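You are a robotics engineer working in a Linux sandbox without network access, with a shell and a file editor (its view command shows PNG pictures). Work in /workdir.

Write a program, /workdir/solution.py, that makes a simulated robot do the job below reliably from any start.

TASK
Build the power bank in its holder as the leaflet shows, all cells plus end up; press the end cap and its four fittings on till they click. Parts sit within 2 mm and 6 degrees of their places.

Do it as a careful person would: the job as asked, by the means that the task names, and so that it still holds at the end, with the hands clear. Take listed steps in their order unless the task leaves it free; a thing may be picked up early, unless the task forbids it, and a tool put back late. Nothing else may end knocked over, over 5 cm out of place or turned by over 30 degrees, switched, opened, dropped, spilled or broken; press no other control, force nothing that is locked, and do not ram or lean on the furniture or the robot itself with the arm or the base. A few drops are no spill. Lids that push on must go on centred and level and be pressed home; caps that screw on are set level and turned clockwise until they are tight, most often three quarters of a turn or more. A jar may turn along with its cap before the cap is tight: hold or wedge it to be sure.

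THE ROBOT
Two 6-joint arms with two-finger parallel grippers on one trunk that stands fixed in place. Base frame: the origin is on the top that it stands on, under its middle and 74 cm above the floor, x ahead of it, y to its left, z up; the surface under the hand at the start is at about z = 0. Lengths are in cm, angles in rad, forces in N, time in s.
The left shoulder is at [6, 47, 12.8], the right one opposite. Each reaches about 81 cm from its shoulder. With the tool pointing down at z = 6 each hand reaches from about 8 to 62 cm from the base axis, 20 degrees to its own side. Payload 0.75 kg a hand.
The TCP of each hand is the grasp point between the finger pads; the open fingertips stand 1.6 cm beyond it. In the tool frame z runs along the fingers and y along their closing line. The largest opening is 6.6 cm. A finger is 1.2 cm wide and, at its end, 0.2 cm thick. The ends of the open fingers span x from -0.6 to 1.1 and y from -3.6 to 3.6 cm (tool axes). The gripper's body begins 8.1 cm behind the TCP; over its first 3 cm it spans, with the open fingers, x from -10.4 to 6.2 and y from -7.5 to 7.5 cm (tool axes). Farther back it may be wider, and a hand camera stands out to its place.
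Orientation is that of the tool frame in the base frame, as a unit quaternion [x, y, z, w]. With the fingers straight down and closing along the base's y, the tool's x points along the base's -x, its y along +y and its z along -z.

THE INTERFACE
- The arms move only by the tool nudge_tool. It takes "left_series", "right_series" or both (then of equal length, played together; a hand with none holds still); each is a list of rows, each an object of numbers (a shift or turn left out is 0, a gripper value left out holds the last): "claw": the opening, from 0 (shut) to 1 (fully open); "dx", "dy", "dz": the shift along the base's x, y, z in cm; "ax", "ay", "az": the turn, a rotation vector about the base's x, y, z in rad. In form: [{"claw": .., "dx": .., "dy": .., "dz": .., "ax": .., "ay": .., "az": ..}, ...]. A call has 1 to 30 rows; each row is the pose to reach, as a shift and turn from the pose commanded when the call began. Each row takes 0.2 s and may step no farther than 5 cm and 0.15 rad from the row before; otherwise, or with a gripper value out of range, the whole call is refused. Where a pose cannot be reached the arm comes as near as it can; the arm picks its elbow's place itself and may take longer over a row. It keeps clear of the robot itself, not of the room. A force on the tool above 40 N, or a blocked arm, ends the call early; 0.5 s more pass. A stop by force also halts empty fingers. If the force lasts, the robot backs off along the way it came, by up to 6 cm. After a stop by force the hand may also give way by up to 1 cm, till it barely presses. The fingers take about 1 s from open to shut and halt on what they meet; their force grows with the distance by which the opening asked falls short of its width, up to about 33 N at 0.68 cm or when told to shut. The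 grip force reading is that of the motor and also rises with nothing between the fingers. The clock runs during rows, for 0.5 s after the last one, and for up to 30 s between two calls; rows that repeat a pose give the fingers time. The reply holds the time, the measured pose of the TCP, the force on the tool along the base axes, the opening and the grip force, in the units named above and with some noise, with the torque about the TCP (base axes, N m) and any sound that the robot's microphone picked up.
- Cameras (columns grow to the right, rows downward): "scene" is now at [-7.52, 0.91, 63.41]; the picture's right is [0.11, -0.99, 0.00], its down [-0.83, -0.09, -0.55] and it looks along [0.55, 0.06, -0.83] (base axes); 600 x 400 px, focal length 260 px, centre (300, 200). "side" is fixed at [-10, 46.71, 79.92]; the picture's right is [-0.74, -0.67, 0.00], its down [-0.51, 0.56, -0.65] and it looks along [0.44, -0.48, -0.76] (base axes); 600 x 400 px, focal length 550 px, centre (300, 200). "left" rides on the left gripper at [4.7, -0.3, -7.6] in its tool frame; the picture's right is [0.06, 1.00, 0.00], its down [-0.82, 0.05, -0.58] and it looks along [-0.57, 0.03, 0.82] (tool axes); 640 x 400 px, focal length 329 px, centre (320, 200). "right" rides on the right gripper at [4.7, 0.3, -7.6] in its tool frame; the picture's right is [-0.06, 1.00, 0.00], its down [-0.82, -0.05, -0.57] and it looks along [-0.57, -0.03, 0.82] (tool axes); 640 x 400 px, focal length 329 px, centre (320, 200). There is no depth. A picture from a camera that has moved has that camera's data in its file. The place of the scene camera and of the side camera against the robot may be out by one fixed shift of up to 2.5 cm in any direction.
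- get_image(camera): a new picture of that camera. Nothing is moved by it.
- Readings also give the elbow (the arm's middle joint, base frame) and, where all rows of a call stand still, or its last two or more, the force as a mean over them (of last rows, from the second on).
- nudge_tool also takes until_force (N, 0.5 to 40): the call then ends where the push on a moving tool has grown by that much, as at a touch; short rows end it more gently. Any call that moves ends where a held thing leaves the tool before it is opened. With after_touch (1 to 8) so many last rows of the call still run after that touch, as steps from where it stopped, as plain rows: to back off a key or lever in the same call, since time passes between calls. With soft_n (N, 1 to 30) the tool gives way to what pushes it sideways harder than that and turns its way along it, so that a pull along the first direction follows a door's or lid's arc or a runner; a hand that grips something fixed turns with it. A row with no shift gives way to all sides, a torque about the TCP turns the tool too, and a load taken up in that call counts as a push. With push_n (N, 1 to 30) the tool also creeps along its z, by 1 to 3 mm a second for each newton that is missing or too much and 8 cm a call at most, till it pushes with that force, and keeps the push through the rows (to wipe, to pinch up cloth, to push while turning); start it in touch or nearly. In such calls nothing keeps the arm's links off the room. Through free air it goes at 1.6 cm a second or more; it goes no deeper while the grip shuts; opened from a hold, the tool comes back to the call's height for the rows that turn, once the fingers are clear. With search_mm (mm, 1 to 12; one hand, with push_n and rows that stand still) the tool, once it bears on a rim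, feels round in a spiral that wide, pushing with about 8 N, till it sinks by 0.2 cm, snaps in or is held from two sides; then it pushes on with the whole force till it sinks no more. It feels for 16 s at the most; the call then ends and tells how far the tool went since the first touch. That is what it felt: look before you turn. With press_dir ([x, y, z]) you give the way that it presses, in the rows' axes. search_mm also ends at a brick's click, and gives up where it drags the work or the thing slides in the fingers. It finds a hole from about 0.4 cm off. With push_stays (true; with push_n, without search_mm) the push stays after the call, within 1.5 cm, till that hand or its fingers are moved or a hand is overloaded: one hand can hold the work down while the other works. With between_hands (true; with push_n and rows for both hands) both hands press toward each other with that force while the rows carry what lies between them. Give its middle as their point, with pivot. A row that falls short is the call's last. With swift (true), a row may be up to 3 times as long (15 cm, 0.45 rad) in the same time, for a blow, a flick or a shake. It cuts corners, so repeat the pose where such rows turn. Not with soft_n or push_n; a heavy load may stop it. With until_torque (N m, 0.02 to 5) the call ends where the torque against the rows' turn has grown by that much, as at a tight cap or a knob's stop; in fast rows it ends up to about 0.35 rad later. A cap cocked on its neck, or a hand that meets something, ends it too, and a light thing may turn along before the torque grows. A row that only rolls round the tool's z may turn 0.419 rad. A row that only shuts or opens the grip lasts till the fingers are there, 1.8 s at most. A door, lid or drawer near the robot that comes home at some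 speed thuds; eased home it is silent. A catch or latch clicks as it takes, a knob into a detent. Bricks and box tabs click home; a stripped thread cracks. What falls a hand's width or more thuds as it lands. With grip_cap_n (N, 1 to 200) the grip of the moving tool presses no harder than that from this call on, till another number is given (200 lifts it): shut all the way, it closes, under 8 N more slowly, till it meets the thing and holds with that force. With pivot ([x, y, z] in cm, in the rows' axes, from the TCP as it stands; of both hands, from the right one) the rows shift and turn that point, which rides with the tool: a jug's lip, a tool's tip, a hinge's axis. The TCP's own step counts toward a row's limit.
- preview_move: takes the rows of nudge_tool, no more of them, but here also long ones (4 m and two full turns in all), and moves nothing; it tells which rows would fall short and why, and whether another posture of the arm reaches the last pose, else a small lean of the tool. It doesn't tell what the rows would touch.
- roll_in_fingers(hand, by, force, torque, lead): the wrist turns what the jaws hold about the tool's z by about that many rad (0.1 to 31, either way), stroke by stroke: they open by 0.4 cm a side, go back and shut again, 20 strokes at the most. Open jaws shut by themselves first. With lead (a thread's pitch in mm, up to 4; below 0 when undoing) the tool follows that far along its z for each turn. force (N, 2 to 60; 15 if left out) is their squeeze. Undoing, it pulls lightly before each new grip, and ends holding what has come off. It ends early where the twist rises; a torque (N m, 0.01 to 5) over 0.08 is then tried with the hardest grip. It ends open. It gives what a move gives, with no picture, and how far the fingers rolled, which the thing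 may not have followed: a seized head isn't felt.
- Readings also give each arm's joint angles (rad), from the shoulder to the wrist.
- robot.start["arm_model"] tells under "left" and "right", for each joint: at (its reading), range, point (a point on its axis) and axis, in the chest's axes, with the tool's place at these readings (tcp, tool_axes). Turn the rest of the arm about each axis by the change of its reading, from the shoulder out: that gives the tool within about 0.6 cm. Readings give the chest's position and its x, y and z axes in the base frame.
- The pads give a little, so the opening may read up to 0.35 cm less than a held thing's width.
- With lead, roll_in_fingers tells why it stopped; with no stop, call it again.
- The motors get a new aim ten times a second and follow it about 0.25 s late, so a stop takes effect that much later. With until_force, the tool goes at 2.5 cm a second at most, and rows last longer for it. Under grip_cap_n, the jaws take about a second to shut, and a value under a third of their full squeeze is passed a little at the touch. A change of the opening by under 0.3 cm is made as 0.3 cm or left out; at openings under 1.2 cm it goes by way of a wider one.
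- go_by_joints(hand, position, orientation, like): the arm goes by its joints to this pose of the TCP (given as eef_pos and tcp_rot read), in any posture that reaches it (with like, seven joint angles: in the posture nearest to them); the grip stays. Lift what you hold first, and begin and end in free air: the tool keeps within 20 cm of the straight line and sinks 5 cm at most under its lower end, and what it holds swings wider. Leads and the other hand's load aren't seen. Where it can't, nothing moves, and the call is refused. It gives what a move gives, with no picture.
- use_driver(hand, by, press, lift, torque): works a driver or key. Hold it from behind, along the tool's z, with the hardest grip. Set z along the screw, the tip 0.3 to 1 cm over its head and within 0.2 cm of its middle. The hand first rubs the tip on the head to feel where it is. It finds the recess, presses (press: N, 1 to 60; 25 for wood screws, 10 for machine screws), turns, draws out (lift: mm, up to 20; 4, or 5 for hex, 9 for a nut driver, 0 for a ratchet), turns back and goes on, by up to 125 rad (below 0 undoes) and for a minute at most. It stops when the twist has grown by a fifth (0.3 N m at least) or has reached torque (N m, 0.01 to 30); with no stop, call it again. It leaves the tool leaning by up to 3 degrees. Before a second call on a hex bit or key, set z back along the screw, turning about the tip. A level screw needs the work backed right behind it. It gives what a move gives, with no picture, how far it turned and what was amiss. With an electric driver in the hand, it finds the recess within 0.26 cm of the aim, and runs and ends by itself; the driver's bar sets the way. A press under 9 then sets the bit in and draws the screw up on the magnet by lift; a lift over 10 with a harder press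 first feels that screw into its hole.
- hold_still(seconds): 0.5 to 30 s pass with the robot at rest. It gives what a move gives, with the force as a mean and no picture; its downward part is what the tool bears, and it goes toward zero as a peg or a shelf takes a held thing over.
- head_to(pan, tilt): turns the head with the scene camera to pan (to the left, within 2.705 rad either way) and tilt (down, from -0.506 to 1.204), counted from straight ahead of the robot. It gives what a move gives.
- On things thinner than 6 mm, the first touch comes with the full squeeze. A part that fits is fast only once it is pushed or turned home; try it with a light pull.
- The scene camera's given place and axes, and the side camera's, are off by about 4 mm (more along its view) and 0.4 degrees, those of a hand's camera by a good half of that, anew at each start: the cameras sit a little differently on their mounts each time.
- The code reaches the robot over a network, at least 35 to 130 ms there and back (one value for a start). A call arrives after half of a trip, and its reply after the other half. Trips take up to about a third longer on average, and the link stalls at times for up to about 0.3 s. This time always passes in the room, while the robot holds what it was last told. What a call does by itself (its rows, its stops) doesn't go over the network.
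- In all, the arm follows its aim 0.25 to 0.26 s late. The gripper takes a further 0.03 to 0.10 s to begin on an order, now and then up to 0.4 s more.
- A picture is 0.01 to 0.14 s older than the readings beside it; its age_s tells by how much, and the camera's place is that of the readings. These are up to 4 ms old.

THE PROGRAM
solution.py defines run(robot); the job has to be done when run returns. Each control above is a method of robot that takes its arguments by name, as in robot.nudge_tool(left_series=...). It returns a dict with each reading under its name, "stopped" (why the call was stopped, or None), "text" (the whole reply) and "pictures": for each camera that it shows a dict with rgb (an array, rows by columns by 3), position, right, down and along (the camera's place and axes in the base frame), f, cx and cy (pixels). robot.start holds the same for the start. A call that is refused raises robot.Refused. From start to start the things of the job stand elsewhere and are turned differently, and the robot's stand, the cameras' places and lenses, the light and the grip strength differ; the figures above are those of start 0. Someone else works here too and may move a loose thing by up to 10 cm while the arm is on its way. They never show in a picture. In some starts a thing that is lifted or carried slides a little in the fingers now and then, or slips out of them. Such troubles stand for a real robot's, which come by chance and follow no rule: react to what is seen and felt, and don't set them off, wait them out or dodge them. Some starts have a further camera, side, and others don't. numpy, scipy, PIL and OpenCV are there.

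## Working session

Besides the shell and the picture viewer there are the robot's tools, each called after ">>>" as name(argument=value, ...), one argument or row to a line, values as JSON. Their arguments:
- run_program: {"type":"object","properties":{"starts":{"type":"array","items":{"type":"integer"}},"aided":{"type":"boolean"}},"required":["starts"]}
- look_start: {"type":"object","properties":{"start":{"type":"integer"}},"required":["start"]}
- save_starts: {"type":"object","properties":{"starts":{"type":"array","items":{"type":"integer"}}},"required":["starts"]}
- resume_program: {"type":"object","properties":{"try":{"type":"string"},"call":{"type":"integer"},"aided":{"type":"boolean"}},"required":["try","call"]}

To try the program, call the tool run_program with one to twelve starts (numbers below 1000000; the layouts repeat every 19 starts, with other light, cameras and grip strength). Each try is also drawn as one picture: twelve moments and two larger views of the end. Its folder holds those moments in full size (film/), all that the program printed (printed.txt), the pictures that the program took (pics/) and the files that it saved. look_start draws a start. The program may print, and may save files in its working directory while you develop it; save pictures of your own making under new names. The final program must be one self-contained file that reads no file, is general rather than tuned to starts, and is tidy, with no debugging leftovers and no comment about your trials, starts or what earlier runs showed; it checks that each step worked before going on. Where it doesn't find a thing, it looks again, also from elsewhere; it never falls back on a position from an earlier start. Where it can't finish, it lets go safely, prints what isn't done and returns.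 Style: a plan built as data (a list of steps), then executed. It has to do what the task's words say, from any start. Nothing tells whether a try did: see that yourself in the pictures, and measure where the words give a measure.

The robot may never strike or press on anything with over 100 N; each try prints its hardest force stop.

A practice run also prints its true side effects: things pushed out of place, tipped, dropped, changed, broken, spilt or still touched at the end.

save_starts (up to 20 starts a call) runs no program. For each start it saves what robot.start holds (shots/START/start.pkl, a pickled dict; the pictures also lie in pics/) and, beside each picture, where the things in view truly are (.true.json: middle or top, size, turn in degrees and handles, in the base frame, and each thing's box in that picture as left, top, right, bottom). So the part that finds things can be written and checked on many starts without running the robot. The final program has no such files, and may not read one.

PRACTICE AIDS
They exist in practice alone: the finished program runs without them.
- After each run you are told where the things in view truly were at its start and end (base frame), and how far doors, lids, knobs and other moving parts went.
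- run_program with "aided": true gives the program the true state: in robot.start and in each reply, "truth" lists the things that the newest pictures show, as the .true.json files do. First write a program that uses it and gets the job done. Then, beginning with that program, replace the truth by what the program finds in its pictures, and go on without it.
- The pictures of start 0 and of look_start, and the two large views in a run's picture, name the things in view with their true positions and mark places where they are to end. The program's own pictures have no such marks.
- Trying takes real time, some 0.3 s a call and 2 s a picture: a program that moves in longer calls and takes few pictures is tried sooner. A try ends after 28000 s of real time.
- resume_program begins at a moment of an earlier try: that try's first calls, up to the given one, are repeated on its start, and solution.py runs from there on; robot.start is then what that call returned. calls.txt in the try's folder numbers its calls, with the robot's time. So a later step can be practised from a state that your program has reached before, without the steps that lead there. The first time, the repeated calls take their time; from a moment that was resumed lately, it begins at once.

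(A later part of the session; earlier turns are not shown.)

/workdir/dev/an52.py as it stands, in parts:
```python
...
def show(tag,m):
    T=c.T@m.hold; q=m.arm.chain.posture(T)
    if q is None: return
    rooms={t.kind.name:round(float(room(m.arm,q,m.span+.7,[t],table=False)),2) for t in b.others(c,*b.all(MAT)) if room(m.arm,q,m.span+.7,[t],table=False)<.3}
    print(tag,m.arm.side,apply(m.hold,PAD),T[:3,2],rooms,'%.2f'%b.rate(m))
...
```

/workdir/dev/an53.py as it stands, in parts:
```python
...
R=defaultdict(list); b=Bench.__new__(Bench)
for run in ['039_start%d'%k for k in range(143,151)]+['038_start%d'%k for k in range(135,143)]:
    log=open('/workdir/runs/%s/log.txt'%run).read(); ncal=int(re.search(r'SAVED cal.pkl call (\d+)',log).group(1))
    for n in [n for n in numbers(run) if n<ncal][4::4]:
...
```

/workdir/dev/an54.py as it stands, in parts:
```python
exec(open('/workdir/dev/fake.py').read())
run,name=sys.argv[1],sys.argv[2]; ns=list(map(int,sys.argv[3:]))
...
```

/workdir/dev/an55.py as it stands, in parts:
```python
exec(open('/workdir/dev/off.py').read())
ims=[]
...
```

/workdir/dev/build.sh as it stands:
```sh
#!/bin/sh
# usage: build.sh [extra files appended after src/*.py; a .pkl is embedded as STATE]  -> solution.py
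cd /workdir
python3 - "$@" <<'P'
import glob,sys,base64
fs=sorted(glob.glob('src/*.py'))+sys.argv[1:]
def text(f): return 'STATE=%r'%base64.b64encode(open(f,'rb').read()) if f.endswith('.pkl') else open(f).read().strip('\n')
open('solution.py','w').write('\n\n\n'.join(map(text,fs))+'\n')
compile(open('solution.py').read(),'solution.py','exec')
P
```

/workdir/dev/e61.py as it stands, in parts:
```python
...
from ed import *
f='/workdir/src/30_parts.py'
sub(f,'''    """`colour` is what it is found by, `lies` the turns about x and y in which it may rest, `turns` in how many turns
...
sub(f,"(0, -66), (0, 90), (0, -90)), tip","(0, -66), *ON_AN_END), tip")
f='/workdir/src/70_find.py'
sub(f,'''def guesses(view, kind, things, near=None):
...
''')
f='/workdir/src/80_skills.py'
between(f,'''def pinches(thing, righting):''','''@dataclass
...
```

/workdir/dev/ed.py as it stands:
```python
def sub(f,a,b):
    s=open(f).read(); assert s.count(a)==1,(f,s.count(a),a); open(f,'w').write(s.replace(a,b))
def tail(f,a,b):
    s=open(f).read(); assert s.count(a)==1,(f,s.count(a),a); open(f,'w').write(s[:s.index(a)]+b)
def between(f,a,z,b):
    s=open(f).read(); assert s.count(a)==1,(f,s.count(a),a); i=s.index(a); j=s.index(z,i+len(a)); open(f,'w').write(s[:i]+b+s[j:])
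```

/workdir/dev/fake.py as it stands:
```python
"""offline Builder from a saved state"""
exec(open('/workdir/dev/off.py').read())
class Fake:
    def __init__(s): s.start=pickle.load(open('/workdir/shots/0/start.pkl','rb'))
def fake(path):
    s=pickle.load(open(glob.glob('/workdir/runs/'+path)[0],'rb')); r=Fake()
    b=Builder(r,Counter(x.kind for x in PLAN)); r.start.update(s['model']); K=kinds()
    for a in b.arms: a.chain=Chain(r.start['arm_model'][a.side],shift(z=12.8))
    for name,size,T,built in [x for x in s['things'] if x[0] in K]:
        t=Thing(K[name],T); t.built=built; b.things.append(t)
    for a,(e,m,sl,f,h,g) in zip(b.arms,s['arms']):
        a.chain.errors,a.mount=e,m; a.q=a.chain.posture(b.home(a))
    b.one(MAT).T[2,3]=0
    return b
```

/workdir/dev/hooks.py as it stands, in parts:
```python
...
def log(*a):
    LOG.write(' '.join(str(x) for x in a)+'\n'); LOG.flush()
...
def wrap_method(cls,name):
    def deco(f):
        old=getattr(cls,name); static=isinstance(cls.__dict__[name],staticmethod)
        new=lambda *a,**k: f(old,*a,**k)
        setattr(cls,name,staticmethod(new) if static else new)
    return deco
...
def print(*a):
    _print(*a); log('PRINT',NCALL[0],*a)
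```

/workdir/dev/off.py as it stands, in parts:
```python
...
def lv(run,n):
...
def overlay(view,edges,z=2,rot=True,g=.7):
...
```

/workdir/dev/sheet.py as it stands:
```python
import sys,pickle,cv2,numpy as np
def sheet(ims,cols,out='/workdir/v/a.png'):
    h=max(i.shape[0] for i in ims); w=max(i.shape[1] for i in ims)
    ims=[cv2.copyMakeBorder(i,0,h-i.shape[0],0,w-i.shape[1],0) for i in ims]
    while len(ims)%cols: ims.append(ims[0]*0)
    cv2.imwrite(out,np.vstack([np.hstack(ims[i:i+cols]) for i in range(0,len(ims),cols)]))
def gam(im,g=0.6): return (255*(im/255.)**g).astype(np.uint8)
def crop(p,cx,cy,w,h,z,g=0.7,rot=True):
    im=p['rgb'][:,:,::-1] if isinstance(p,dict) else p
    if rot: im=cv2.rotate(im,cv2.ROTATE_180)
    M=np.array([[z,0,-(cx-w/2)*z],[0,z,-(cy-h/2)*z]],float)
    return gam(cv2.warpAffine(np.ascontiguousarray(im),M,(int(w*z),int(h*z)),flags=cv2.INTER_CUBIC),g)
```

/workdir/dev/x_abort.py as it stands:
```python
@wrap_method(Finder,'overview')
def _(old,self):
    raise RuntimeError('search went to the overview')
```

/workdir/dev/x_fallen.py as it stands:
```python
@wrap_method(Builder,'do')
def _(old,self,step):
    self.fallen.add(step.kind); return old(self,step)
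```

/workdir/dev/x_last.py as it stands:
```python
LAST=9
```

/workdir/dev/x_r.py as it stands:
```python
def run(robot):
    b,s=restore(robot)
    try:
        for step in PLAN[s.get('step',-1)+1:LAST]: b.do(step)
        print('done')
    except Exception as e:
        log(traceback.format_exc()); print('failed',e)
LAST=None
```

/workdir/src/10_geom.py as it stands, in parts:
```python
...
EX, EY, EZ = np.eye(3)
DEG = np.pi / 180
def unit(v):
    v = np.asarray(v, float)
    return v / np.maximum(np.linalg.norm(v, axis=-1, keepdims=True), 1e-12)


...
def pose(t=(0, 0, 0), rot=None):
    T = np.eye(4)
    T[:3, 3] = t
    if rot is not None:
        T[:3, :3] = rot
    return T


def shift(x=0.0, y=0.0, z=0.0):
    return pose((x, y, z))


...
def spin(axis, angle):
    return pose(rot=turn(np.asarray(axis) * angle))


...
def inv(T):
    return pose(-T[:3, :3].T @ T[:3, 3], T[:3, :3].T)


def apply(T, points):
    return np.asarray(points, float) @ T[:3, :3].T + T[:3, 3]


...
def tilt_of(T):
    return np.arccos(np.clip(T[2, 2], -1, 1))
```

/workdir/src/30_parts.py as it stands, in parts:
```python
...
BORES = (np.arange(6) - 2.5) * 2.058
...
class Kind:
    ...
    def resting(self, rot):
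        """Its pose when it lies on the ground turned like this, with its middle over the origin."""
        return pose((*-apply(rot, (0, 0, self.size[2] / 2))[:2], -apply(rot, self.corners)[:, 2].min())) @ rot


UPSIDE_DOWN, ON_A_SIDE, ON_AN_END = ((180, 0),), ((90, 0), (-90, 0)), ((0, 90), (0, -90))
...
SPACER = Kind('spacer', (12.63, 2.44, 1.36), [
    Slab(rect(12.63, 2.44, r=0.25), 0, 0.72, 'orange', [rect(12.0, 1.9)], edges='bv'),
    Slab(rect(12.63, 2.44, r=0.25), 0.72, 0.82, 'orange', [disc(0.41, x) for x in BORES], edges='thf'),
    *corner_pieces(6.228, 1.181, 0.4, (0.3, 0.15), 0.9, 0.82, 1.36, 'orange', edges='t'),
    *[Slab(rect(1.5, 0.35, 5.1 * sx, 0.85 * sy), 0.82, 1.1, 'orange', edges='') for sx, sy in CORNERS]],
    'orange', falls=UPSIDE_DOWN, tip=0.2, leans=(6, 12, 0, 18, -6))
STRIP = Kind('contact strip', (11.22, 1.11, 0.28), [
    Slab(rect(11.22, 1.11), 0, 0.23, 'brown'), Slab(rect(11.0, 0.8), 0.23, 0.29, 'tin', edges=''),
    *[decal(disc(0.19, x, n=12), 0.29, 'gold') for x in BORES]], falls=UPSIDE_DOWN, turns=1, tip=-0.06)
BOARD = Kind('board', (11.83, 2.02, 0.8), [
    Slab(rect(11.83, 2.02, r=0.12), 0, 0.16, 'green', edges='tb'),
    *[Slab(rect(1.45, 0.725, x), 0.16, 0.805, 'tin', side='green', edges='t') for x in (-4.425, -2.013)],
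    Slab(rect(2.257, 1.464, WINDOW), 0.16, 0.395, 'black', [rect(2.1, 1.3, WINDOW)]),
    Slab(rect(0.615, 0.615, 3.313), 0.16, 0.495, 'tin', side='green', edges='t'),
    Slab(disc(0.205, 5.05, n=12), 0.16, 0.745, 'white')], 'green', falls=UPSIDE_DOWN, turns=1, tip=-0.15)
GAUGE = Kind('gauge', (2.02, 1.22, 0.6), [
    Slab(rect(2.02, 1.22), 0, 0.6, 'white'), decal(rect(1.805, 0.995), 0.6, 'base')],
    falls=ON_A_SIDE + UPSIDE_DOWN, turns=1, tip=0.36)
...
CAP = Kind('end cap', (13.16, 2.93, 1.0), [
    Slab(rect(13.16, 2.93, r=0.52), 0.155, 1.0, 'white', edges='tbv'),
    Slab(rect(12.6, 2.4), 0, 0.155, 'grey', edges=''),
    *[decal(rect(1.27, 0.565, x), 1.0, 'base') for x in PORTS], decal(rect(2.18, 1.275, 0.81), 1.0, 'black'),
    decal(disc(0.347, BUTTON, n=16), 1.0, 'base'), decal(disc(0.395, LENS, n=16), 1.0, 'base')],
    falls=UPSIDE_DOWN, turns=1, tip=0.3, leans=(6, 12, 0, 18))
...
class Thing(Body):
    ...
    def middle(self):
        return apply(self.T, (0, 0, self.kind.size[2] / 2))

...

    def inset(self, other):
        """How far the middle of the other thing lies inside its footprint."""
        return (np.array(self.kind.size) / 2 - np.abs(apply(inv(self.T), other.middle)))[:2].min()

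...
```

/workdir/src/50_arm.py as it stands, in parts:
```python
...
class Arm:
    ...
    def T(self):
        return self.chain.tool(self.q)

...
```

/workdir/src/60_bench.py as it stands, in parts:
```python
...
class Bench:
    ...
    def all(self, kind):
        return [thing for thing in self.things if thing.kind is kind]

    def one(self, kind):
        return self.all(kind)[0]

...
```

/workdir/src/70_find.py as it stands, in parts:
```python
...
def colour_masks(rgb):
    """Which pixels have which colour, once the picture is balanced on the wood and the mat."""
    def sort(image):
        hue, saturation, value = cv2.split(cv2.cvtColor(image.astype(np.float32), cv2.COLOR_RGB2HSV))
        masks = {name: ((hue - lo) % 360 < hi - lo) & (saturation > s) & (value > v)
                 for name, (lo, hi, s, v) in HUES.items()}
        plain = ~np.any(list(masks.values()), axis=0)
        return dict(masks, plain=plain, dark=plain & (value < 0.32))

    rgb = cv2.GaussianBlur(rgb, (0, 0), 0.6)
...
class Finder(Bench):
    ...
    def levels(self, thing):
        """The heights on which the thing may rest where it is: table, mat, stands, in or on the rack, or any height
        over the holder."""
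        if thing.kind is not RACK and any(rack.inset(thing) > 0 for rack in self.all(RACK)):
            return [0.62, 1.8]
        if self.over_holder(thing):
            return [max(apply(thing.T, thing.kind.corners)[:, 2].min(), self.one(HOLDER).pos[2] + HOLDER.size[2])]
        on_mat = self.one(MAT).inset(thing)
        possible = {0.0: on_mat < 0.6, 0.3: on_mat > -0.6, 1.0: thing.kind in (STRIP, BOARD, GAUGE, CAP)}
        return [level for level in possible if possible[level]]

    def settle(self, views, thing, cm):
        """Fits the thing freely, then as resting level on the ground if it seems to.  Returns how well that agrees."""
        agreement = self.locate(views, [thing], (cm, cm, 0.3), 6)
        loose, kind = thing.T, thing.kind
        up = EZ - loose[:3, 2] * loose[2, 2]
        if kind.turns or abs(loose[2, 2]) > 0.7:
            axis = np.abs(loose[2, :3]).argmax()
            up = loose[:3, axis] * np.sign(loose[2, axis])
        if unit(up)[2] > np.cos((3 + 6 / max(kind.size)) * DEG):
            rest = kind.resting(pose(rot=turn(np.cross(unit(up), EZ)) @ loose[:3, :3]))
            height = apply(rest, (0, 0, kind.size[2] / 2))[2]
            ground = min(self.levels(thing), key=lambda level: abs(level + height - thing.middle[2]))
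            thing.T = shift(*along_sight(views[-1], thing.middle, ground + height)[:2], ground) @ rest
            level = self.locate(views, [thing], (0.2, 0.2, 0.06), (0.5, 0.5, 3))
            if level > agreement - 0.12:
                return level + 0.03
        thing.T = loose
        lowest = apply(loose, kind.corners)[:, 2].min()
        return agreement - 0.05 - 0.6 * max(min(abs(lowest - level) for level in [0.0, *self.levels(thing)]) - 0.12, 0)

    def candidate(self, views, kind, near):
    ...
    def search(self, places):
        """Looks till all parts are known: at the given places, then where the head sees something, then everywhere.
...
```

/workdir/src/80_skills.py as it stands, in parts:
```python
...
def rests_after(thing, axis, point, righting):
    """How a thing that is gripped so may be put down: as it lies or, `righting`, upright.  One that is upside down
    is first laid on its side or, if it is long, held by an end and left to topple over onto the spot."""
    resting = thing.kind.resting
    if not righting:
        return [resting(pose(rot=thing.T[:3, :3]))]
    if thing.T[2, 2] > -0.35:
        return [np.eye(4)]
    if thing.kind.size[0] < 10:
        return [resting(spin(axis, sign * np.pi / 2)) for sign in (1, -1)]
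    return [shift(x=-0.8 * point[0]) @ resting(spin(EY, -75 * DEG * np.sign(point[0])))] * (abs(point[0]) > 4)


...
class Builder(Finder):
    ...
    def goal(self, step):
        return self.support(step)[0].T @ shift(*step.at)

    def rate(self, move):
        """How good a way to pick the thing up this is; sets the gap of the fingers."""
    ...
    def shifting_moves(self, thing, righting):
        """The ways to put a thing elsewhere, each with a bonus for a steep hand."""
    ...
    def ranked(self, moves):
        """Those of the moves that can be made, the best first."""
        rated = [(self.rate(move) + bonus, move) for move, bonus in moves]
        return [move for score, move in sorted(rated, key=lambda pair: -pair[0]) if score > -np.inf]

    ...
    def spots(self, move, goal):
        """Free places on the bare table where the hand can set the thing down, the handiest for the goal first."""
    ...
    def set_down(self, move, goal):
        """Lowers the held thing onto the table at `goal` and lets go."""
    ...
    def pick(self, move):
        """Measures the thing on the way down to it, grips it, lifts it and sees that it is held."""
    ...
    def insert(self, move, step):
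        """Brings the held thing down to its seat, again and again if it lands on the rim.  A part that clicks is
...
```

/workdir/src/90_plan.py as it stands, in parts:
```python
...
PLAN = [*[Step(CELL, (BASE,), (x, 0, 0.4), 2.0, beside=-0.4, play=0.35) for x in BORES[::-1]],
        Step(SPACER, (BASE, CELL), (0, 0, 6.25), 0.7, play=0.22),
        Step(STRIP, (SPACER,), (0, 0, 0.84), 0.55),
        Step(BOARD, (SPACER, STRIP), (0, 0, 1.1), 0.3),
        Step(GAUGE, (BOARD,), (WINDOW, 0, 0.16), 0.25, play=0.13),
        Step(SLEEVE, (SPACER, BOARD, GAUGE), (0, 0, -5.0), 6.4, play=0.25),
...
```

View /workdir/v/show.jpg

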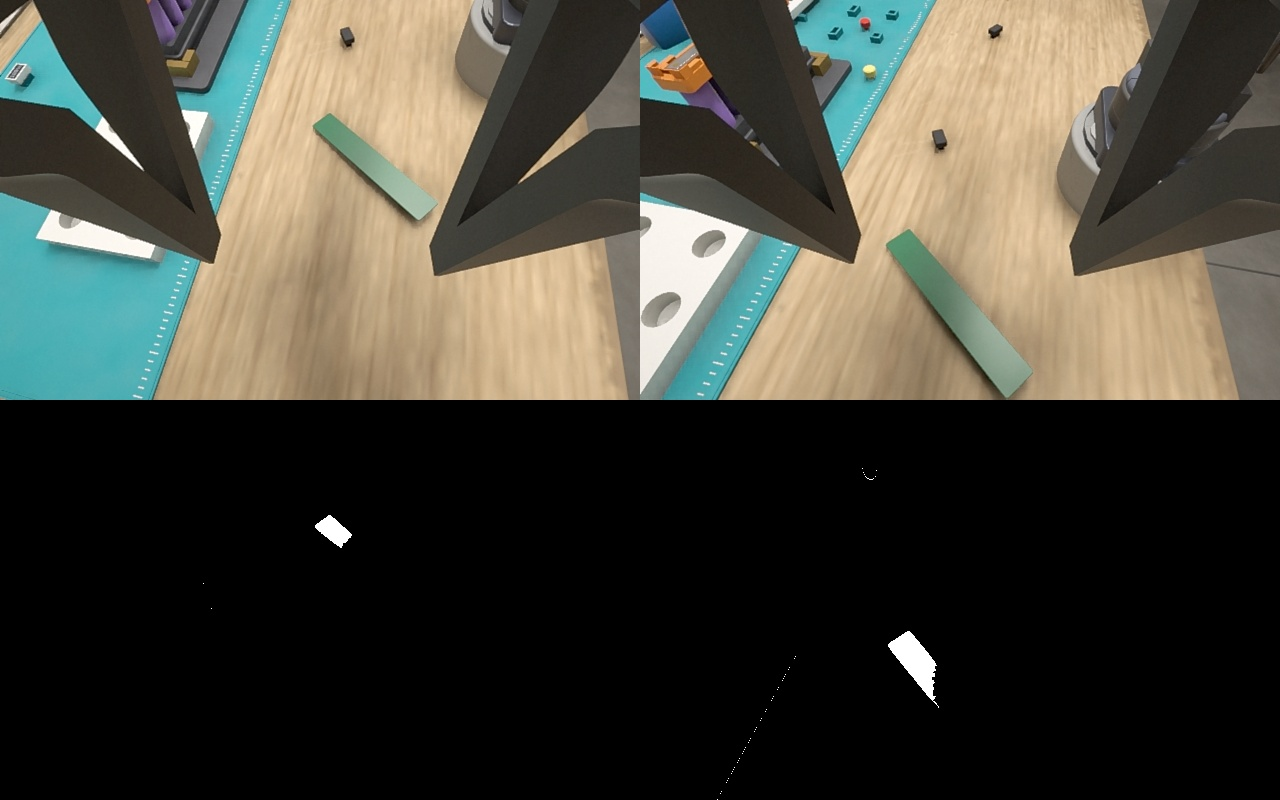

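```bash
cd /workdir && python3 - <<'E'
import sys; sys.path.insert(0,'/workdir/dev')
from ed import *
f='/workdir/src/70_find.py'
sub(f,"""        return dict(masks, plain=plain, dark=plain & (value < 0.32))
""","""        glaring_green = (np.abs(hue - 133) < 30) & (saturation > 0.13) & (value > 0.3)
        return dict(masks, plain=plain, dark=plain & (value < 0.32), green=masks['green'] | glaring_green)
""")
between(f,"        loose, kind = thing.T, thing.kind\n","            height = apply(rest,","""        loose, kind, rest = thing.T, thing.kind, thing.levelled()
        if tilt_of(rest @ inv(loose)) < (3 + 6 / max(kind.size)) * DEG:
""")
sub(f,"""        lowest = apply(loose, kind.corners)[:, 2].min()
        return agreement - 0.05 - 0.6 * max(min(abs(lowest - level) for level in [0.0, *self.levels(thing)]) - 0.12, 0)
""","""        afloat = min(abs(apply(loose, kind.corners)[:, 2].min() - level) for level in [0.0, *self.levels(thing)])
        return agreement - 0.05 - 0.6 * max(afloat - max(0.12, 0.05 * kind.size[0]), 0)
""")
f='/workdir/src/30_parts.py'
sub(f,'''    def inset(self, other):''','''    def levelled(self):
        """Its pose at rest over the origin, on that face or flank which is now nearest to lying down."""
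        rot = self.T[:3, :3]
        up = EZ - rot[:, 2] * rot[2, 2]
        if self.kind.turns or abs(rot[2, 2]) > 0.7:
            axis = np.abs(rot[2]).argmax()
            up = rot[:, axis] * np.sign(rot[2, axis])
        return self.kind.resting(spin(unit(np.cross(up, EZ)), np.arccos(min(unit(up)[2], 1))) @ pose(rot=rot))

    def inset(self, other):''')
f='/workdir/src/80_skills.py'
sub(f,"        return [resting(pose(rot=thing.T[:3, :3]))]\n","        return [resting(pose(rot=thing.T[:3, :3])) if thing.kind.tumbles else thing.levelled()]\n")
E
python3 dev/an54.py 044 board 649 651 | cut -c1-150; sed -n '/def settle/,/def candidate/p' src/70_find.py
```

```text
guess 649 0.88 [11.01 11.99  0.7 ] tilt 0 yaw -36
guess 649 0.84 [11.08 12.29  0.71] tilt 180 yaw -36
guess 651 0.91 [11.04 12.24  0.7 ] tilt 0 yaw -38
guess 651 0.88 [10.94 12.46  0.71] tilt 180 yaw -38
 settle from z 0.40 tilt 0 -> 0.37 [11.08 12.3   0.72] up [0.08 0.08 0.99] yaw -39 ['0.24', '0.48']
 settle from z 0.40 tilt 0 -> 0.36 [11.08 12.31  0.73] up [0.09 0.08 0.99] yaw 141 ['0.23', '0.48']
 settle from z 1.40 tilt 0 -> 0.44 [11.05 12.45  1.48] up [ 0.13 -0.    0.99] yaw -39 ['0.44', '0.51']
 settle from z 1.40 tilt 0 -> 0.44 [11.05 12.46  1.5 ] up [ 0.13 -0.    0.99] yaw 141 ['0.44', '0.49']
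 settle from z 0.41 tilt 180 -> 0.71 [11.   12.25  0.45] up [-0.14 -0.07 -0.99] yaw -38 ['0.83', '0.68']
 settle from z 0.41 tilt 180 -> 0.70 [11.   12.26  0.46] up [-0.14 -0.07 -0.99] yaw 142 ['0.84', '0.69']
 settle from z 1.41 tilt 180 -> 0.74 [10.85 12.63  1.13] up [-0.09  0.02 -1.  ] yaw -39 ['0.28', '0.76']
 settle from z 1.41 tilt 180 -> 0.73 [10.85 12.62  1.13] up [-0.09  0.02 -1.  ] yaw 141 ['0.28', '0.78']
 settle from z 0.40 tilt 0 -> 0.43 [11.08 12.28  0.93] up [0.15 0.1  0.98] yaw -38 ['0.42', '0.49']
 settle from z 0.40 tilt 0 -> 0.42 [11.07 12.27  0.94] up [0.13 0.08 0.99] yaw 142 ['0.38', '0.49']
 settle from z 1.40 tilt 0 -> 0.43 [11.05 12.45  1.48] up [ 0.12 -0.    0.99] yaw -39 ['0.44', '0.50']
 settle from z 1.40 tilt 0 -> 0.46 [11.14 12.36  1.34] up [0.15 0.03 0.99] yaw 141 ['0.44', '0.55']
 settle from z 0.41 tilt 180 -> 0.69 [11.01 12.27  0.49] up [-0.14 -0.06 -0.99] yaw -38 ['0.83', '0.68']
 settle from z 0.41 tilt 180 -> 0.70 [11.   12.24  0.42] up [-0.15 -0.08 -0.99] yaw 142 ['0.84', '0.69']
 settle from z 1.41 tilt 180 -> 0.70 [10.84 12.64  1.16] up [-0.13 -0.04 -0.99] yaw -39 ['0.31', '0.68']
 settle from z 1.41 tilt 180 -> 0.64 [11.03 12.53  1.25] up [-0.11 -0.03 -0.99] yaw 142 ['0.19', '0.64']
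1.183764384429399 [10.85 12.63  1.13]
    def settle(self, views, thing, cm):
        """Fits the thing freely, then as resting level on the ground if it seems to.  Returns how well that agrees."""
        agreement = self.locate(views, [thing], (cm, cm, 0.3), 6)
        loose, kind, rest = thing.T, thing.kind, thing.levelled()
        if tilt_of(rest @ inv(loose)) < (3 + 6 / max(kind.size)) * DEG:
            height = apply(rest, (0, 0, kind.size[2] / 2))[2]
            ground = min(self.levels(thing), key=lambda level: abs(level + height - thing.middle[2]))
            thing.T = shift(*along_sight(views[-1], thing.middle, ground + height)[:2], ground) @ rest
            level = self.locate(views, [thing], (0.2, 0.2, 0.06), (0.5, 0.5, 3))
            if level > agreement - 0.12:
                return level + 0.03
        thing.T = loose
        afloat = min(abs(apply(loose, kind.corners)[:, 2].min() - level) for level in [0.0, *self.levels(thing)])
        return agreement - 0.05 - 0.6 * max(afloat - max(0.12, 0.05 * kind.size[0]), 0)

    def candidate(self, views, kind, near):
```

View /workdir/v/show.jpg

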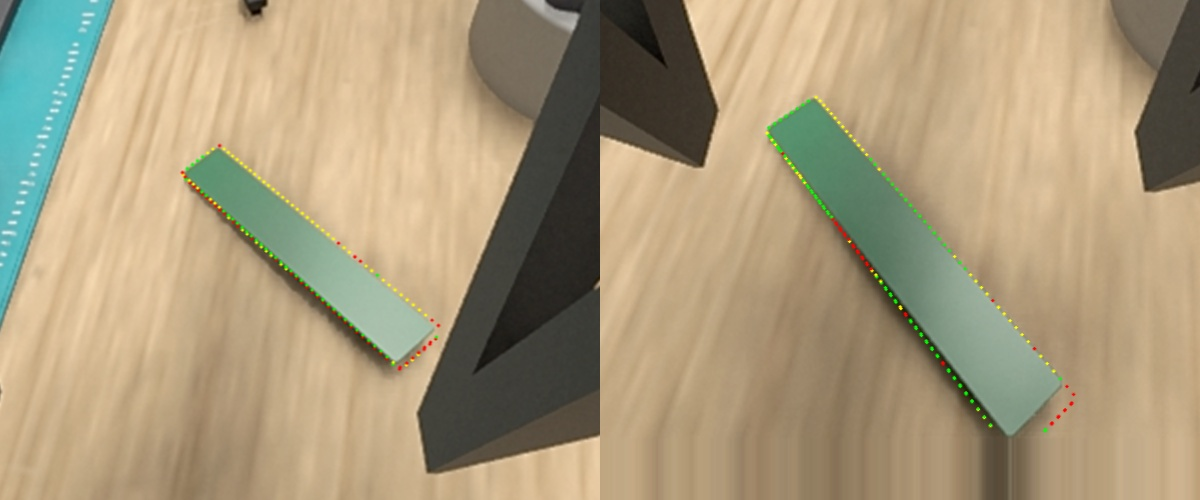

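```bash
cd /workdir && python3 - <<'E'
import sys; sys.path.insert(0,'/workdir/dev')
from ed import *
f='/workdir/src/70_find.py'
sub(f,"1.0: thing.kind in (STRIP, BOARD, GAUGE, CAP)}","1.0: on_mat > 0 and thing.kind in (STRIP, BOARD, GAUGE, CAP)}")
E
awk 'length>120{print FILENAME": "FNR}' src/*.py; dev/build.sh dev/hooks.py dev/x_r.py dev/x_abort.py dev/x_last.py dev/x_fallen.py runs/040_start148/f599.pkl && echo built
```

```text
built
```

>>> resume_program(
  try="runs/040_start148",
  call=599,
)

```text
start 148: the program ran to its end; ended at 881 s after 115 calls; force stops 0; side effects: none; picture: runs/045_start148/film.png
truly, at the start (base frame, cm): purple cell middle [22.3, 22.7, 3.6], turned 161.0 degrees; purple cell middle [17.6, 15.9, 0.9], turned 92.0 degrees; purple cell middle [22.4, -2.4, 3.6], turned -174.0 degrees; purple cell middle [49.7, 23.7, 3.6], turned 166.0 degrees; purple cell middle [32.0, 16.0, 3.9], turned -90.0 degrees; purple cell middle [32.0, 11.8, 3.9], turned -90.0 degrees; orange cell spacer middle [37.0, 27.3, 1.0], turned 167.0 degrees; contact strip middle [45.8, 23.5, 1.1], turned -92.0 degrees; green charge board middle [39.8, 7.5, 1.4], turned -88.0 degrees; charge gauge middle [45.8, 7.5, 1.3], turned -90.0 degrees; blue aluminium sleeve middle [47.3, -15.3, 3.8], turned -108.0 degrees; white end cap middle [37.8, -21.5, 1.5], turned -90.0 degrees; rubber port cover middle [14.9, -1.1, 0.6], turned 118.0 degrees; rubber port cover middle [12.9, -19.8, 0.6], turned -120.0 degrees; red power button middle [27.9, -17.6, 0.9], turned 136.0 degrees; yellow torch lens middle [23.9, -8.6, 0.9], turned -115.0 degrees
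truly, at the end (base frame, cm): purple cell middle [30.4, -0.6, 4.7], turned 137.0 degrees; purple cell middle [30.4, 3.6, 4.7], turned -99.0 degrees; purple cell middle [30.4, -6.7, 4.7], turned -168.0 degrees; purple cell middle [30.4, 1.5, 4.7], turned 115.0 degrees; purple cell middle [30.4, -2.6, 4.7], turned -115.0 degrees; purple cell middle [30.3, -4.6, 4.7], turned -113.0 degrees; orange cell spacer middle [30.4, -1.5, 8.0], turned 90.0 degrees; contact strip middle [30.4, -1.5, 8.3], turned -90.0 degrees; green charge board middle [30.3, -1.5, 8.9], turned -90.0 degrees; charge gauge middle [45.8, 7.5, 1.3], turned -90.0 degrees; blue aluminium sleeve middle [47.3, -15.3, 3.8], turned -108.0 degrees; white end cap middle [37.8, -21.5, 1.5], turned -90.0 degrees; rubber port cover middle [14.9, -1.1, 0.6], turned 118.0 degrees; rubber port cover middle [12.9, -19.8, 0.6], turned -120.0 degrees; red power button middle [27.9, -17.6, 0.9], turned 136.0 degrees; yellow torch lens middle [23.9, -8.6, 0.9], turned -115.0 degrees
the board is not where it was; trying again
the board has been left to topple; trying again
done
```

```bash
cd /workdir && grep -v "creep\|locate\|stops so far" runs/045_start148/log.txt | cut -c1-150 | sed -n 4,40p | grep -v "jaws\|tips"; cat > dev/x_flip.py <<'E'
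FLIP=(SPACER,STRIP,GAUGE,CAP)
@wrap_method(Builder,'do')
def _(old,self,step):
    global rests_after
    if step.kind in FLIP:
        real=rests_after; t=[t for t in self.all(step.kind) if not t.built][0]; k=t.kind
        def hack(thing,axis,point,righting):
            if not righting: return real(thing,axis,point,righting)
            if k is GAUGE: return [k.resting(spin(EX,np.pi))] if thing.T[2,2]<.5 else [k.resting(spin(EX,s*np.pi/2)) for s in (1,-1)]*bool(abs(axis[0])>.9)
            return [shift(x=0.8*point[0])@k.resting(spin(EY,-105*DEG*np.sign(point[0])))]*(abs(point[0])>4)
        rests_after=hack; self.tries=0
        try:
            for _ in range(2):
                move,spot=next((m,s) for m in self.ranked(self.shifting_moves(t,True)) for s in self.spots(m,self.goal(step)))
                self.pick(move); self.set_down(move,spot)
        except Trouble as e: print('HACK',e)
        rests_after=real
        self.fallen.add(k); self.things.remove(t); self.search([np.r_[t.middle[:2],1.]])
    return old(self,step)
E
echo "LAST=12" > dev/x_last.py; grep SAVED runs/039_start148/log.txt | head -9 | tr '\n' ';'; dev/build.sh dev/hooks.py dev/x_r.py dev/x_abort.py dev/x_last.py dev/x_flip.py runs/039_start148/s5.pkl && echo built
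```

```text
EXAMINE [37.53  3.47  1.  ] left [605, 607]
  FOUND board [35.75  4.79  1.46] z 1.85 tilt 168 yaw 129 ['0.58', '0.92']
SEARCHED time 11 cpu 4
SAVED f607.pkl call 607
 PICK 607 board left [35.75  4.79  1.46] tilt 168 gap 1.4 tool z [-0.26  0.12 -0.96]
  grip 622 True agree 0.96 moved [-0.5  0.1  0. ] mm [-0.1  0.4  0.6] deg w 1.89
 SETDOWN 622 board [11. 15.  0.]
  grip 624 True agree 1.00 moved [ 0.2 -0.1  0.4] mm [-0.  -0.6 -0.1] deg w 1.89
  SINK 632 from [-0.7  0.6  6.2] mm [-0.1  0.4 -0.1] deg rests -0.08 owed 0.26 now [ 0.3 -1.3 -0.8] mm [-0.3  0.3 -0. ] deg
 PICK 635 board left [11.02 14.88  0.41] tilt 180 gap 1.4 tool z [-0.42 -0.57 -0.71]
  grip 651 True agree 1.00 moved [0.4 0.  0.6] mm [ 0.1 -1.7 -0.1] deg w 1.89
 SETDOWN 651 board [11. 12.  0.]
  grip 654 True agree 0.82 moved [0.  0.  0.5] mm [-0.  -0.7 -0. ] deg w 1.89
  SINK 661 from [-0.1 -2.1  6. ] mm [-0.4  0.2 -0.4] deg rests -0.02 owed 0.16 now [ 0.1 -0.5 -0.2] mm [-0.4  0.3 -0.8] deg
PRINT 664 the board has been left to topple; trying again
EXAMINE [14.16  9.58  1.  ] left [666, 668]
  FOUND board [10.53 11.87  0.41] z 0.01 tilt 0 yaw -34 ['0.49', '0.98']
SEARCHED time 108 cpu 15
SAVED f668.pkl call 668
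 PICK 668 board left [10.53 11.87  0.41] tilt 0 gap 1.4 tool z [ 0.  0. -1.]
  grip 683 True agree 0.90 moved [0.2 0.  0.6] mm [ 0.1 -0.4 -0.5] deg w 1.89
  grip 685 True agree 0.92 moved [ 0.1 -0.  -0.2] mm [0.1 0.1 0. ] deg w 1.89
  grip 687 True agree 0.89 moved [-0.   0.1  0.1] mm [ 0.1 -0.1  0.1] deg w 1.89
  grip 690 True agree 0.90 moved [-0.1 -0.   0.2] mm [-0.  -0.2 -0. ] deg w 1.89
  UNUSED 690
  SINK 707 from [-0.1 -0.3  5.6] mm [ 0.1 -0.   0.1] deg rests -0.04 owed 0.37 now [ 0.1 -0.3 -0.4] mm [-0.4 -0.4  0. ] deg
RESULT board True [ 0.1 -0.  -0.2] mm [0.2 0.2 0.1] deg
SAVED s8.pkl call 714
SAVED cal.pkl call 43;SAVED f116.pkl call 116;SAVED s0.pkl call 169;SAVED s1.pkl call 222;SAVED s2.pkl call 274;SAVED s3.pkl call 341;SAVED s4.pkl call 402;SAVED f424.pkl call 424;SAVED s5.pkl call 498;built
```

>>> resume_program(
  try="runs/039_start148",
  call=498,
)

```text
start 148: the program ran to its end; ended at 618 s after 1 calls; force stops 0; side effects: none; picture: runs/046_start148/film.png
truly, at the start (base frame, cm): purple cell middle [22.3, 22.7, 3.6], turned 161.0 degrees; purple cell middle [17.6, 15.9, 0.9], turned 92.0 degrees; purple cell middle [22.4, -2.4, 3.6], turned -174.0 degrees; purple cell middle [49.7, 23.7, 3.6], turned 166.0 degrees; purple cell middle [32.0, 16.0, 3.9], turned -90.0 degrees; purple cell middle [32.0, 11.8, 3.9], turned -90.0 degrees; orange cell spacer middle [37.0, 27.3, 1.0], turned 167.0 degrees; contact strip middle [45.8, 23.5, 1.1], turned -92.0 degrees; green charge board middle [39.8, 7.5, 1.4], turned -88.0 degrees; charge gauge middle [45.8, 7.5, 1.3], turned -90.0 degrees; blue aluminium sleeve middle [47.3, -15.3, 3.8], turned -108.0 degrees; white end cap middle [37.8, -21.5, 1.5], turned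 -90.0 degrees; rubber port cover middle [14.9, -1.1, 0.6], turned 118.0 degrees; rubber port cover middle [12.9, -19.8, 0.6], turned -120.0 degrees; red power button middle [27.9, -17.6, 0.9], turned 136.0 degrees; yellow torch lens middle [23.9, -8.6, 0.9], turned -115.0 degrees
truly, at the end (base frame, cm): purple cell middle [30.4, -0.6, 4.7], turned 137.0 degrees; purple cell middle [30.3, 3.6, 4.7], turned -99.0 degrees; purple cell middle [30.4, -6.7, 4.7], turned -168.0 degrees; purple cell middle [30.4, 1.5, 4.7], turned 115.0 degrees; purple cell middle [30.4, -2.5, 4.7], turned -115.0 degrees; purple cell middle [30.3, -4.6, 4.7], turned -113.0 degrees; orange cell spacer middle [37.0, 27.3, 1.0], turned 167.0 degrees; contact strip middle [45.8, 23.5, 1.1], turned -92.0 degrees; green charge board middle [39.8, 7.5, 1.4], turned -88.0 degrees; charge gauge middle [45.8, 7.5, 1.3], turned -90.0 degrees; blue aluminium sleeve middle [47.3, -15.3, 3.8], turned -108.0 degrees; white end cap middle [37.8, -21.5, 1.5], turned -90.0 degrees; rubber port cover middle [14.9, -1.1, 0.6], turned 118.0 degrees; rubber port cover middle [12.9, -19.8, 0.6], turned -120.0 degrees; red power button middle [27.9, -17.6, 0.9], turned 136.0 degrees; yellow torch lens middle [23.9, -8.6, 0.9], turned -115.0 degrees
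failed
```

```bash
cd /workdir && tail -8 runs/046_start148/log.txt | cut -c1-200; python3 - <<'E'
import sys; sys.path.insert(0,'/workdir/dev')
from ed import *
sub('/workdir/dev/x_flip.py',"""            for _ in range(2):
                move,spot=next((m,s) for m in self.ranked(self.shifting_moves(t,True)) for s in self.spots(m,self.goal(step)))
                self.pick(move); self.set_down(move,spot)
""","""            def ways(righting): return ((m,s) for m in self.ranked(self.shifting_moves(t,righting)) for s in self.spots(m,self.goal(step)))
            def good(m,s):
                T=t.T; t.T=s@m.turn; r=next(ways(True),None); t.T=T; return r
            while t.T[2,2]>-.9:
                move,spot=next(ways(True),None) or next(w for w in ways(False) if good(*w))
                self.pick(move); self.set_down(move,spot)
""")
E
cat > dev/an56.py <<'E'
exec(open('/workdir/dev/fake.py').read())
b=fake('039_start148/s5.pkl'); t=b.one(SPACER); k=SPACER
def rests_after(thing,axis,point,righting): return [shift(x=0.8*point[0])@k.resting(spin(EY,-105*DEG*np.sign(point[0])))]*(abs(point[0])>4)
for m,_ in b.shifting_moves(t,True): print(m.arm.side,(t.T@m.hold)[:3,2],b.rate(m),len(list(islice(b.spots(m,b.goal(PLAN[6])),2))))
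E
python3 dev/an56.py
```

```text
    new=lambda *a,**k: f(old,*a,**k)
                       ~^^^^^^^^^^^^
  File "solution.py", line 2248, in _
    move,spot=next((m,s) for m in self.ranked(self.shifting_moves(t,True)) for s in self.spots(m,self.goal(step)))
              ~~~~^^^^^^^^^^^^^^^^^^^^^^^^^^^^^^^^^^^^^^^^^^^^^^^^^^^^^^^^^^^^^^^^^^^^^^^^^^^^^^^^^^^^^^^^^^^^^^^^
StopIteration

PRINT 499 failed 
left [-0.85  0.19 -0.5 ] -inf 2
right [-0.85  0.19 -0.5 ] -inf 2
left [-0.69  0.15 -0.71] -inf 2
right [-0.69  0.15 -0.71] -inf 2
left [ 0.69 -0.15 -0.71] -inf 2
right [ 0.69 -0.15 -0.71] -inf 2
left [ 0.85 -0.19 -0.5 ] -inf 2
right [ 0.85 -0.19 -0.5 ] -inf 2
left [-0.69  0.15 -0.71] -inf 2
right [-0.69  0.15 -0.71] -inf 2
left [-0.85  0.19 -0.5 ] -inf 2
right [-0.85  0.19 -0.5 ] -inf 2
left [ 0.85 -0.19 -0.5 ] -inf 2
right [ 0.85 -0.19 -0.5 ] -inf 2
left [ 0.69 -0.15 -0.71] -inf 2
right [ 0.69 -0.15 -0.71] -inf 2
```

```bash
cd /workdir && dev/build.sh dev/hooks.py dev/x_r.py dev/x_abort.py dev/x_last.py dev/x_flip.py runs/039_start148/s5.pkl && echo built
```

```text
built
```

>>> resume_program(
  try="runs/039_start148",
  call=498,
)

```text
start 148: the program ran to its end; ended at 858 s after 188 calls; force stops 0; side effects: none; picture: runs/047_start148/film.png
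truly, at the start (base frame, cm): purple cell middle [22.3, 22.7, 3.6], turned 161.0 degrees; purple cell middle [17.6, 15.9, 0.9], turned 92.0 degrees; purple cell middle [22.4, -2.4, 3.6], turned -174.0 degrees; purple cell middle [49.7, 23.7, 3.6], turned 166.0 degrees; purple cell middle [32.0, 16.0, 3.9], turned -90.0 degrees; purple cell middle [32.0, 11.8, 3.9], turned -90.0 degrees; orange cell spacer middle [37.0, 27.3, 1.0], turned 167.0 degrees; contact strip middle [45.8, 23.5, 1.1], turned -92.0 degrees; green charge board middle [39.8, 7.5, 1.4], turned -88.0 degrees; charge gauge middle [45.8, 7.5, 1.3], turned -90.0 degrees; blue aluminium sleeve middle [47.3, -15.3, 3.8], turned -108.0 degrees; white end cap middle [37.8, -21.5, 1.5], turned -90.0 degrees; rubber port cover middle [14.9, -1.1, 0.6], turned 118.0 degrees; rubber port cover middle [12.9, -19.8, 0.6], turned -120.0 degrees; red power button middle [27.9, -17.6, 0.9], turned 136.0 degrees; yellow torch lens middle [23.9, -8.6, 0.9], turned -115.0 degrees
truly, at the end (base frame, cm): purple cell middle [30.4, -0.5, 4.7], turned 137.0 degrees; purple cell middle [30.3, 3.6, 4.7], turned -99.0 degrees; purple cell middle [30.4, -6.7, 4.7], turned -168.0 degrees; purple cell middle [30.4, 1.5, 4.7], turned 115.0 degrees; purple cell middle [30.4, -2.5, 4.7], turned -115.0 degrees; purple cell middle [30.4, -4.6, 4.7], turned -113.0 degrees; orange cell spacer middle [30.4, -1.5, 8.0], turned 90.0 degrees; contact strip middle [40.9, 41.4, 0.1], turned -48.0 degrees; green charge board middle [39.8, 7.5, 1.4], turned -88.0 degrees; charge gauge middle [45.8, 7.5, 1.3], turned -90.0 degrees; blue aluminium sleeve middle [47.3, -15.3, 3.8], turned -108.0 degrees; white end cap middle [37.8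, -21.5, 1.5], turned -90.0 degrees; rubber port cover middle [14.9, -1.1, 0.6], turned 118.0 degrees; rubber port cover middle [12.9, -19.8, 0.6], turned -120.0 degrees; red power button middle [27.9, -17.6, 0.9], turned 136.0 degrees; yellow torch lens middle [23.9, -8.6, 0.9], turned -115.0 degrees
HACK the spacer has been left to topple
the spacer has been left to topple; trying again
HACK the contact strip has been left to topple
failed search went to the overview
```

```bash
cd /workdir && grep -v "creep\|locate\|stops so far" runs/047_start148/log.txt | cut -c1-150 | grep "FOUND\|PRINT\|EXAM\|RESULT\|STEP\|PICK" | grep -v print; N=$(grep EXAMINE runs/047_start148/log.txt | sed 's/.*\[\([0-9]*\), \([0-9]*\)\]$/\1 \2/'); echo $N; cat > dev/raw.py <<'E'
exec(open('/workdir/dev/off.py').read())
ims=[overlay(lv(sys.argv[1],int(n)),[],z=1) for n in sys.argv[2:]]
for im,n in zip(ims,sys.argv[2:]): cv2.putText(im,n,(5,20),0,.7,(0,0,255),2)
if len(ims)%2: ims.append(ims[0]*0)
cv2.imwrite('/workdir/v/show.jpg',np.vstack([np.hstack(ims[i:i+2]) for i in range(0,len(ims),2)]),[1,92])
E
python3 dev/raw.py 047 $(echo $N | awk '{print $1,$2,$(NF-1),$NF}')
```

```text
 PICK 499 spacer left [36.88 27.76  1.03] tilt 0 gap 1.4 tool z [ 0.  0. -1.]
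 PICK 526 spacer left [41.06 41.98  0.68] tilt 0 gap 1.4 tool z [-0.7   0.1  -0.71]
PRINT 555 HACK the spacer has been left to topple
EXAMINE [43.63 38.58  1.  ] left [557, 559]
  FOUND spacer [40.6  42.66  0.74] z 1.42 tilt 180 yaw -53 ['0.76', '0.91']
STEP 6 spacer 559 time 92 cpu 6
 PICK 559 spacer left [40.6  42.66  0.74] tilt 180 gap 1.4 tool z [-0.42  0.57 -0.71]
PRINT 588 the spacer has been left to topple; trying again
EXAMINE [43.69 38.52  1.  ] left [590, 592]
  FOUND spacer [40.38 42.97  0.68] z 0.00 tilt 0 yaw -53 ['0.78', '0.96']
 PICK 592 spacer left [40.38 42.97  0.68] tilt 0 gap 1.4 tool z [ 0.06 -0.08 -0.99]
RESULT spacer True [ 0.  -0.1  0. ] mm [-0.1  0.1  0. ] deg
 PICK 641 contact strip left [45.66 24.03  1.15] tilt 0 gap 1.4 tool z [-0.02 -0.71 -0.71]
PRINT 682 HACK the contact strip has been left to topple
EXAMINE [43.31 39.02  1.  ] left [684, 686]
PRINT 686 failed search went to the overview
557 559 590 592 684 686
```

View /workdir/v/show.jpg

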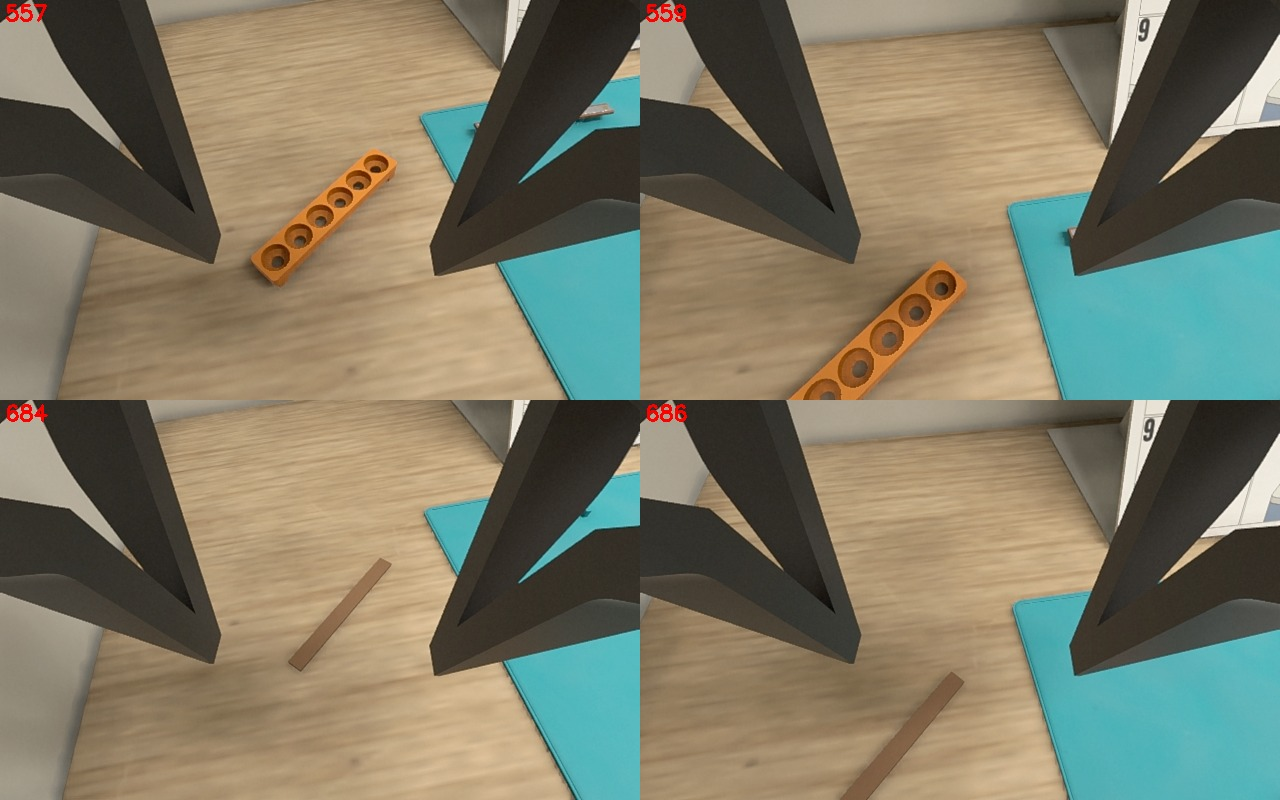

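```bash
cd /workdir && python3 - <<'E'
import sys; sys.path.insert(0,'/workdir/dev')
from ed import *
f='/workdir/src/70_find.py'
sub(f,"""        return dict(masks, plain=plain, dark=plain & (value < 0.32), green=masks['green'] | glaring_green)
""","""        masks['brown'] = plain | (np.abs(hue - 18) < 9) & (saturation < 0.64)
        return dict(masks, plain=plain, dark=plain & (value < 0.32), green=masks['green'] | glaring_green)
""")
sub('/workdir/src/30_parts.py',"for x in BORES]], falls=UPSIDE_DOWN, turns=1, tip=-0.06)","for x in BORES]],\n    'brown', falls=UPSIDE_DOWN, turns=1, tip=-0.06)")
E
cat > dev/an55.py <<'E'
exec(open('/workdir/dev/off.py').read())
import re
ims=[]; L=[('047',684),('047',686)]
for s in (143,144,145,146,149,150):
    run='039_start%d'%s; log=open('/workdir/runs/%s/log.txt'%run).read()
    L.append((run,int(re.findall(r'EXAMINE .*?\[(\d+), \d+\]',log[:log.index('FOUND contact strip')])[-1])))
for run,n in L:
    v=lv(run,n); m=colour_masks(v.rgb); im=v.rgb[:,:,::-1]*255; im[m['brown']&~m['plain']]=(0,0,255)
    ims.append(cv2.resize(cv2.rotate(im.astype(np.uint8),cv2.ROTATE_180),None,fx=.6,fy=.6,interpolation=cv2.INTER_AREA))
cv2.imwrite('/workdir/v/show.jpg',np.vstack([np.hstack(ims[:4]),np.hstack(ims[4:])]))
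E
python3 dev/an55.py; cp v/show.jpg v/show2.jpg; python3 dev/an54.py 047 "contact strip" 684 686 | cut -c1-150
```

```text
guess 684 0.47 [41.06 41.08  0.44] tilt 0 yaw -50
guess 684 0.46 [40.88 41.31  0.45] tilt 180 yaw -45
guess 686 0.58 [40.41 42.    0.44] tilt 0 yaw -48
guess 686 0.57 [40.41 42.    0.45] tilt 180 yaw -48
 settle from z 0.14 tilt 0 -> 0.74 [40.58 41.91  0.15] up [-0. -0.  1.] yaw -48 ['0.71', '0.70']
 settle from z 0.15 tilt 180 -> 1.02 [40.55 41.91  0.16] up [ 0. -0. -1.] yaw -48 ['1.00', '0.96']
 settle from z 0.14 tilt 0 -> 0.63 [41.44 40.97  0.15] up [-0. -0.  1.] yaw -48 ['0.59', '0.61']
 settle from z 0.15 tilt 180 -> 0.92 [40.99 41.44  0.15] up [ 0. -0. -1.] yaw -48 ['0.89', '0.89']
1.3098110853887603 [40.55 41.91  0.16]
```

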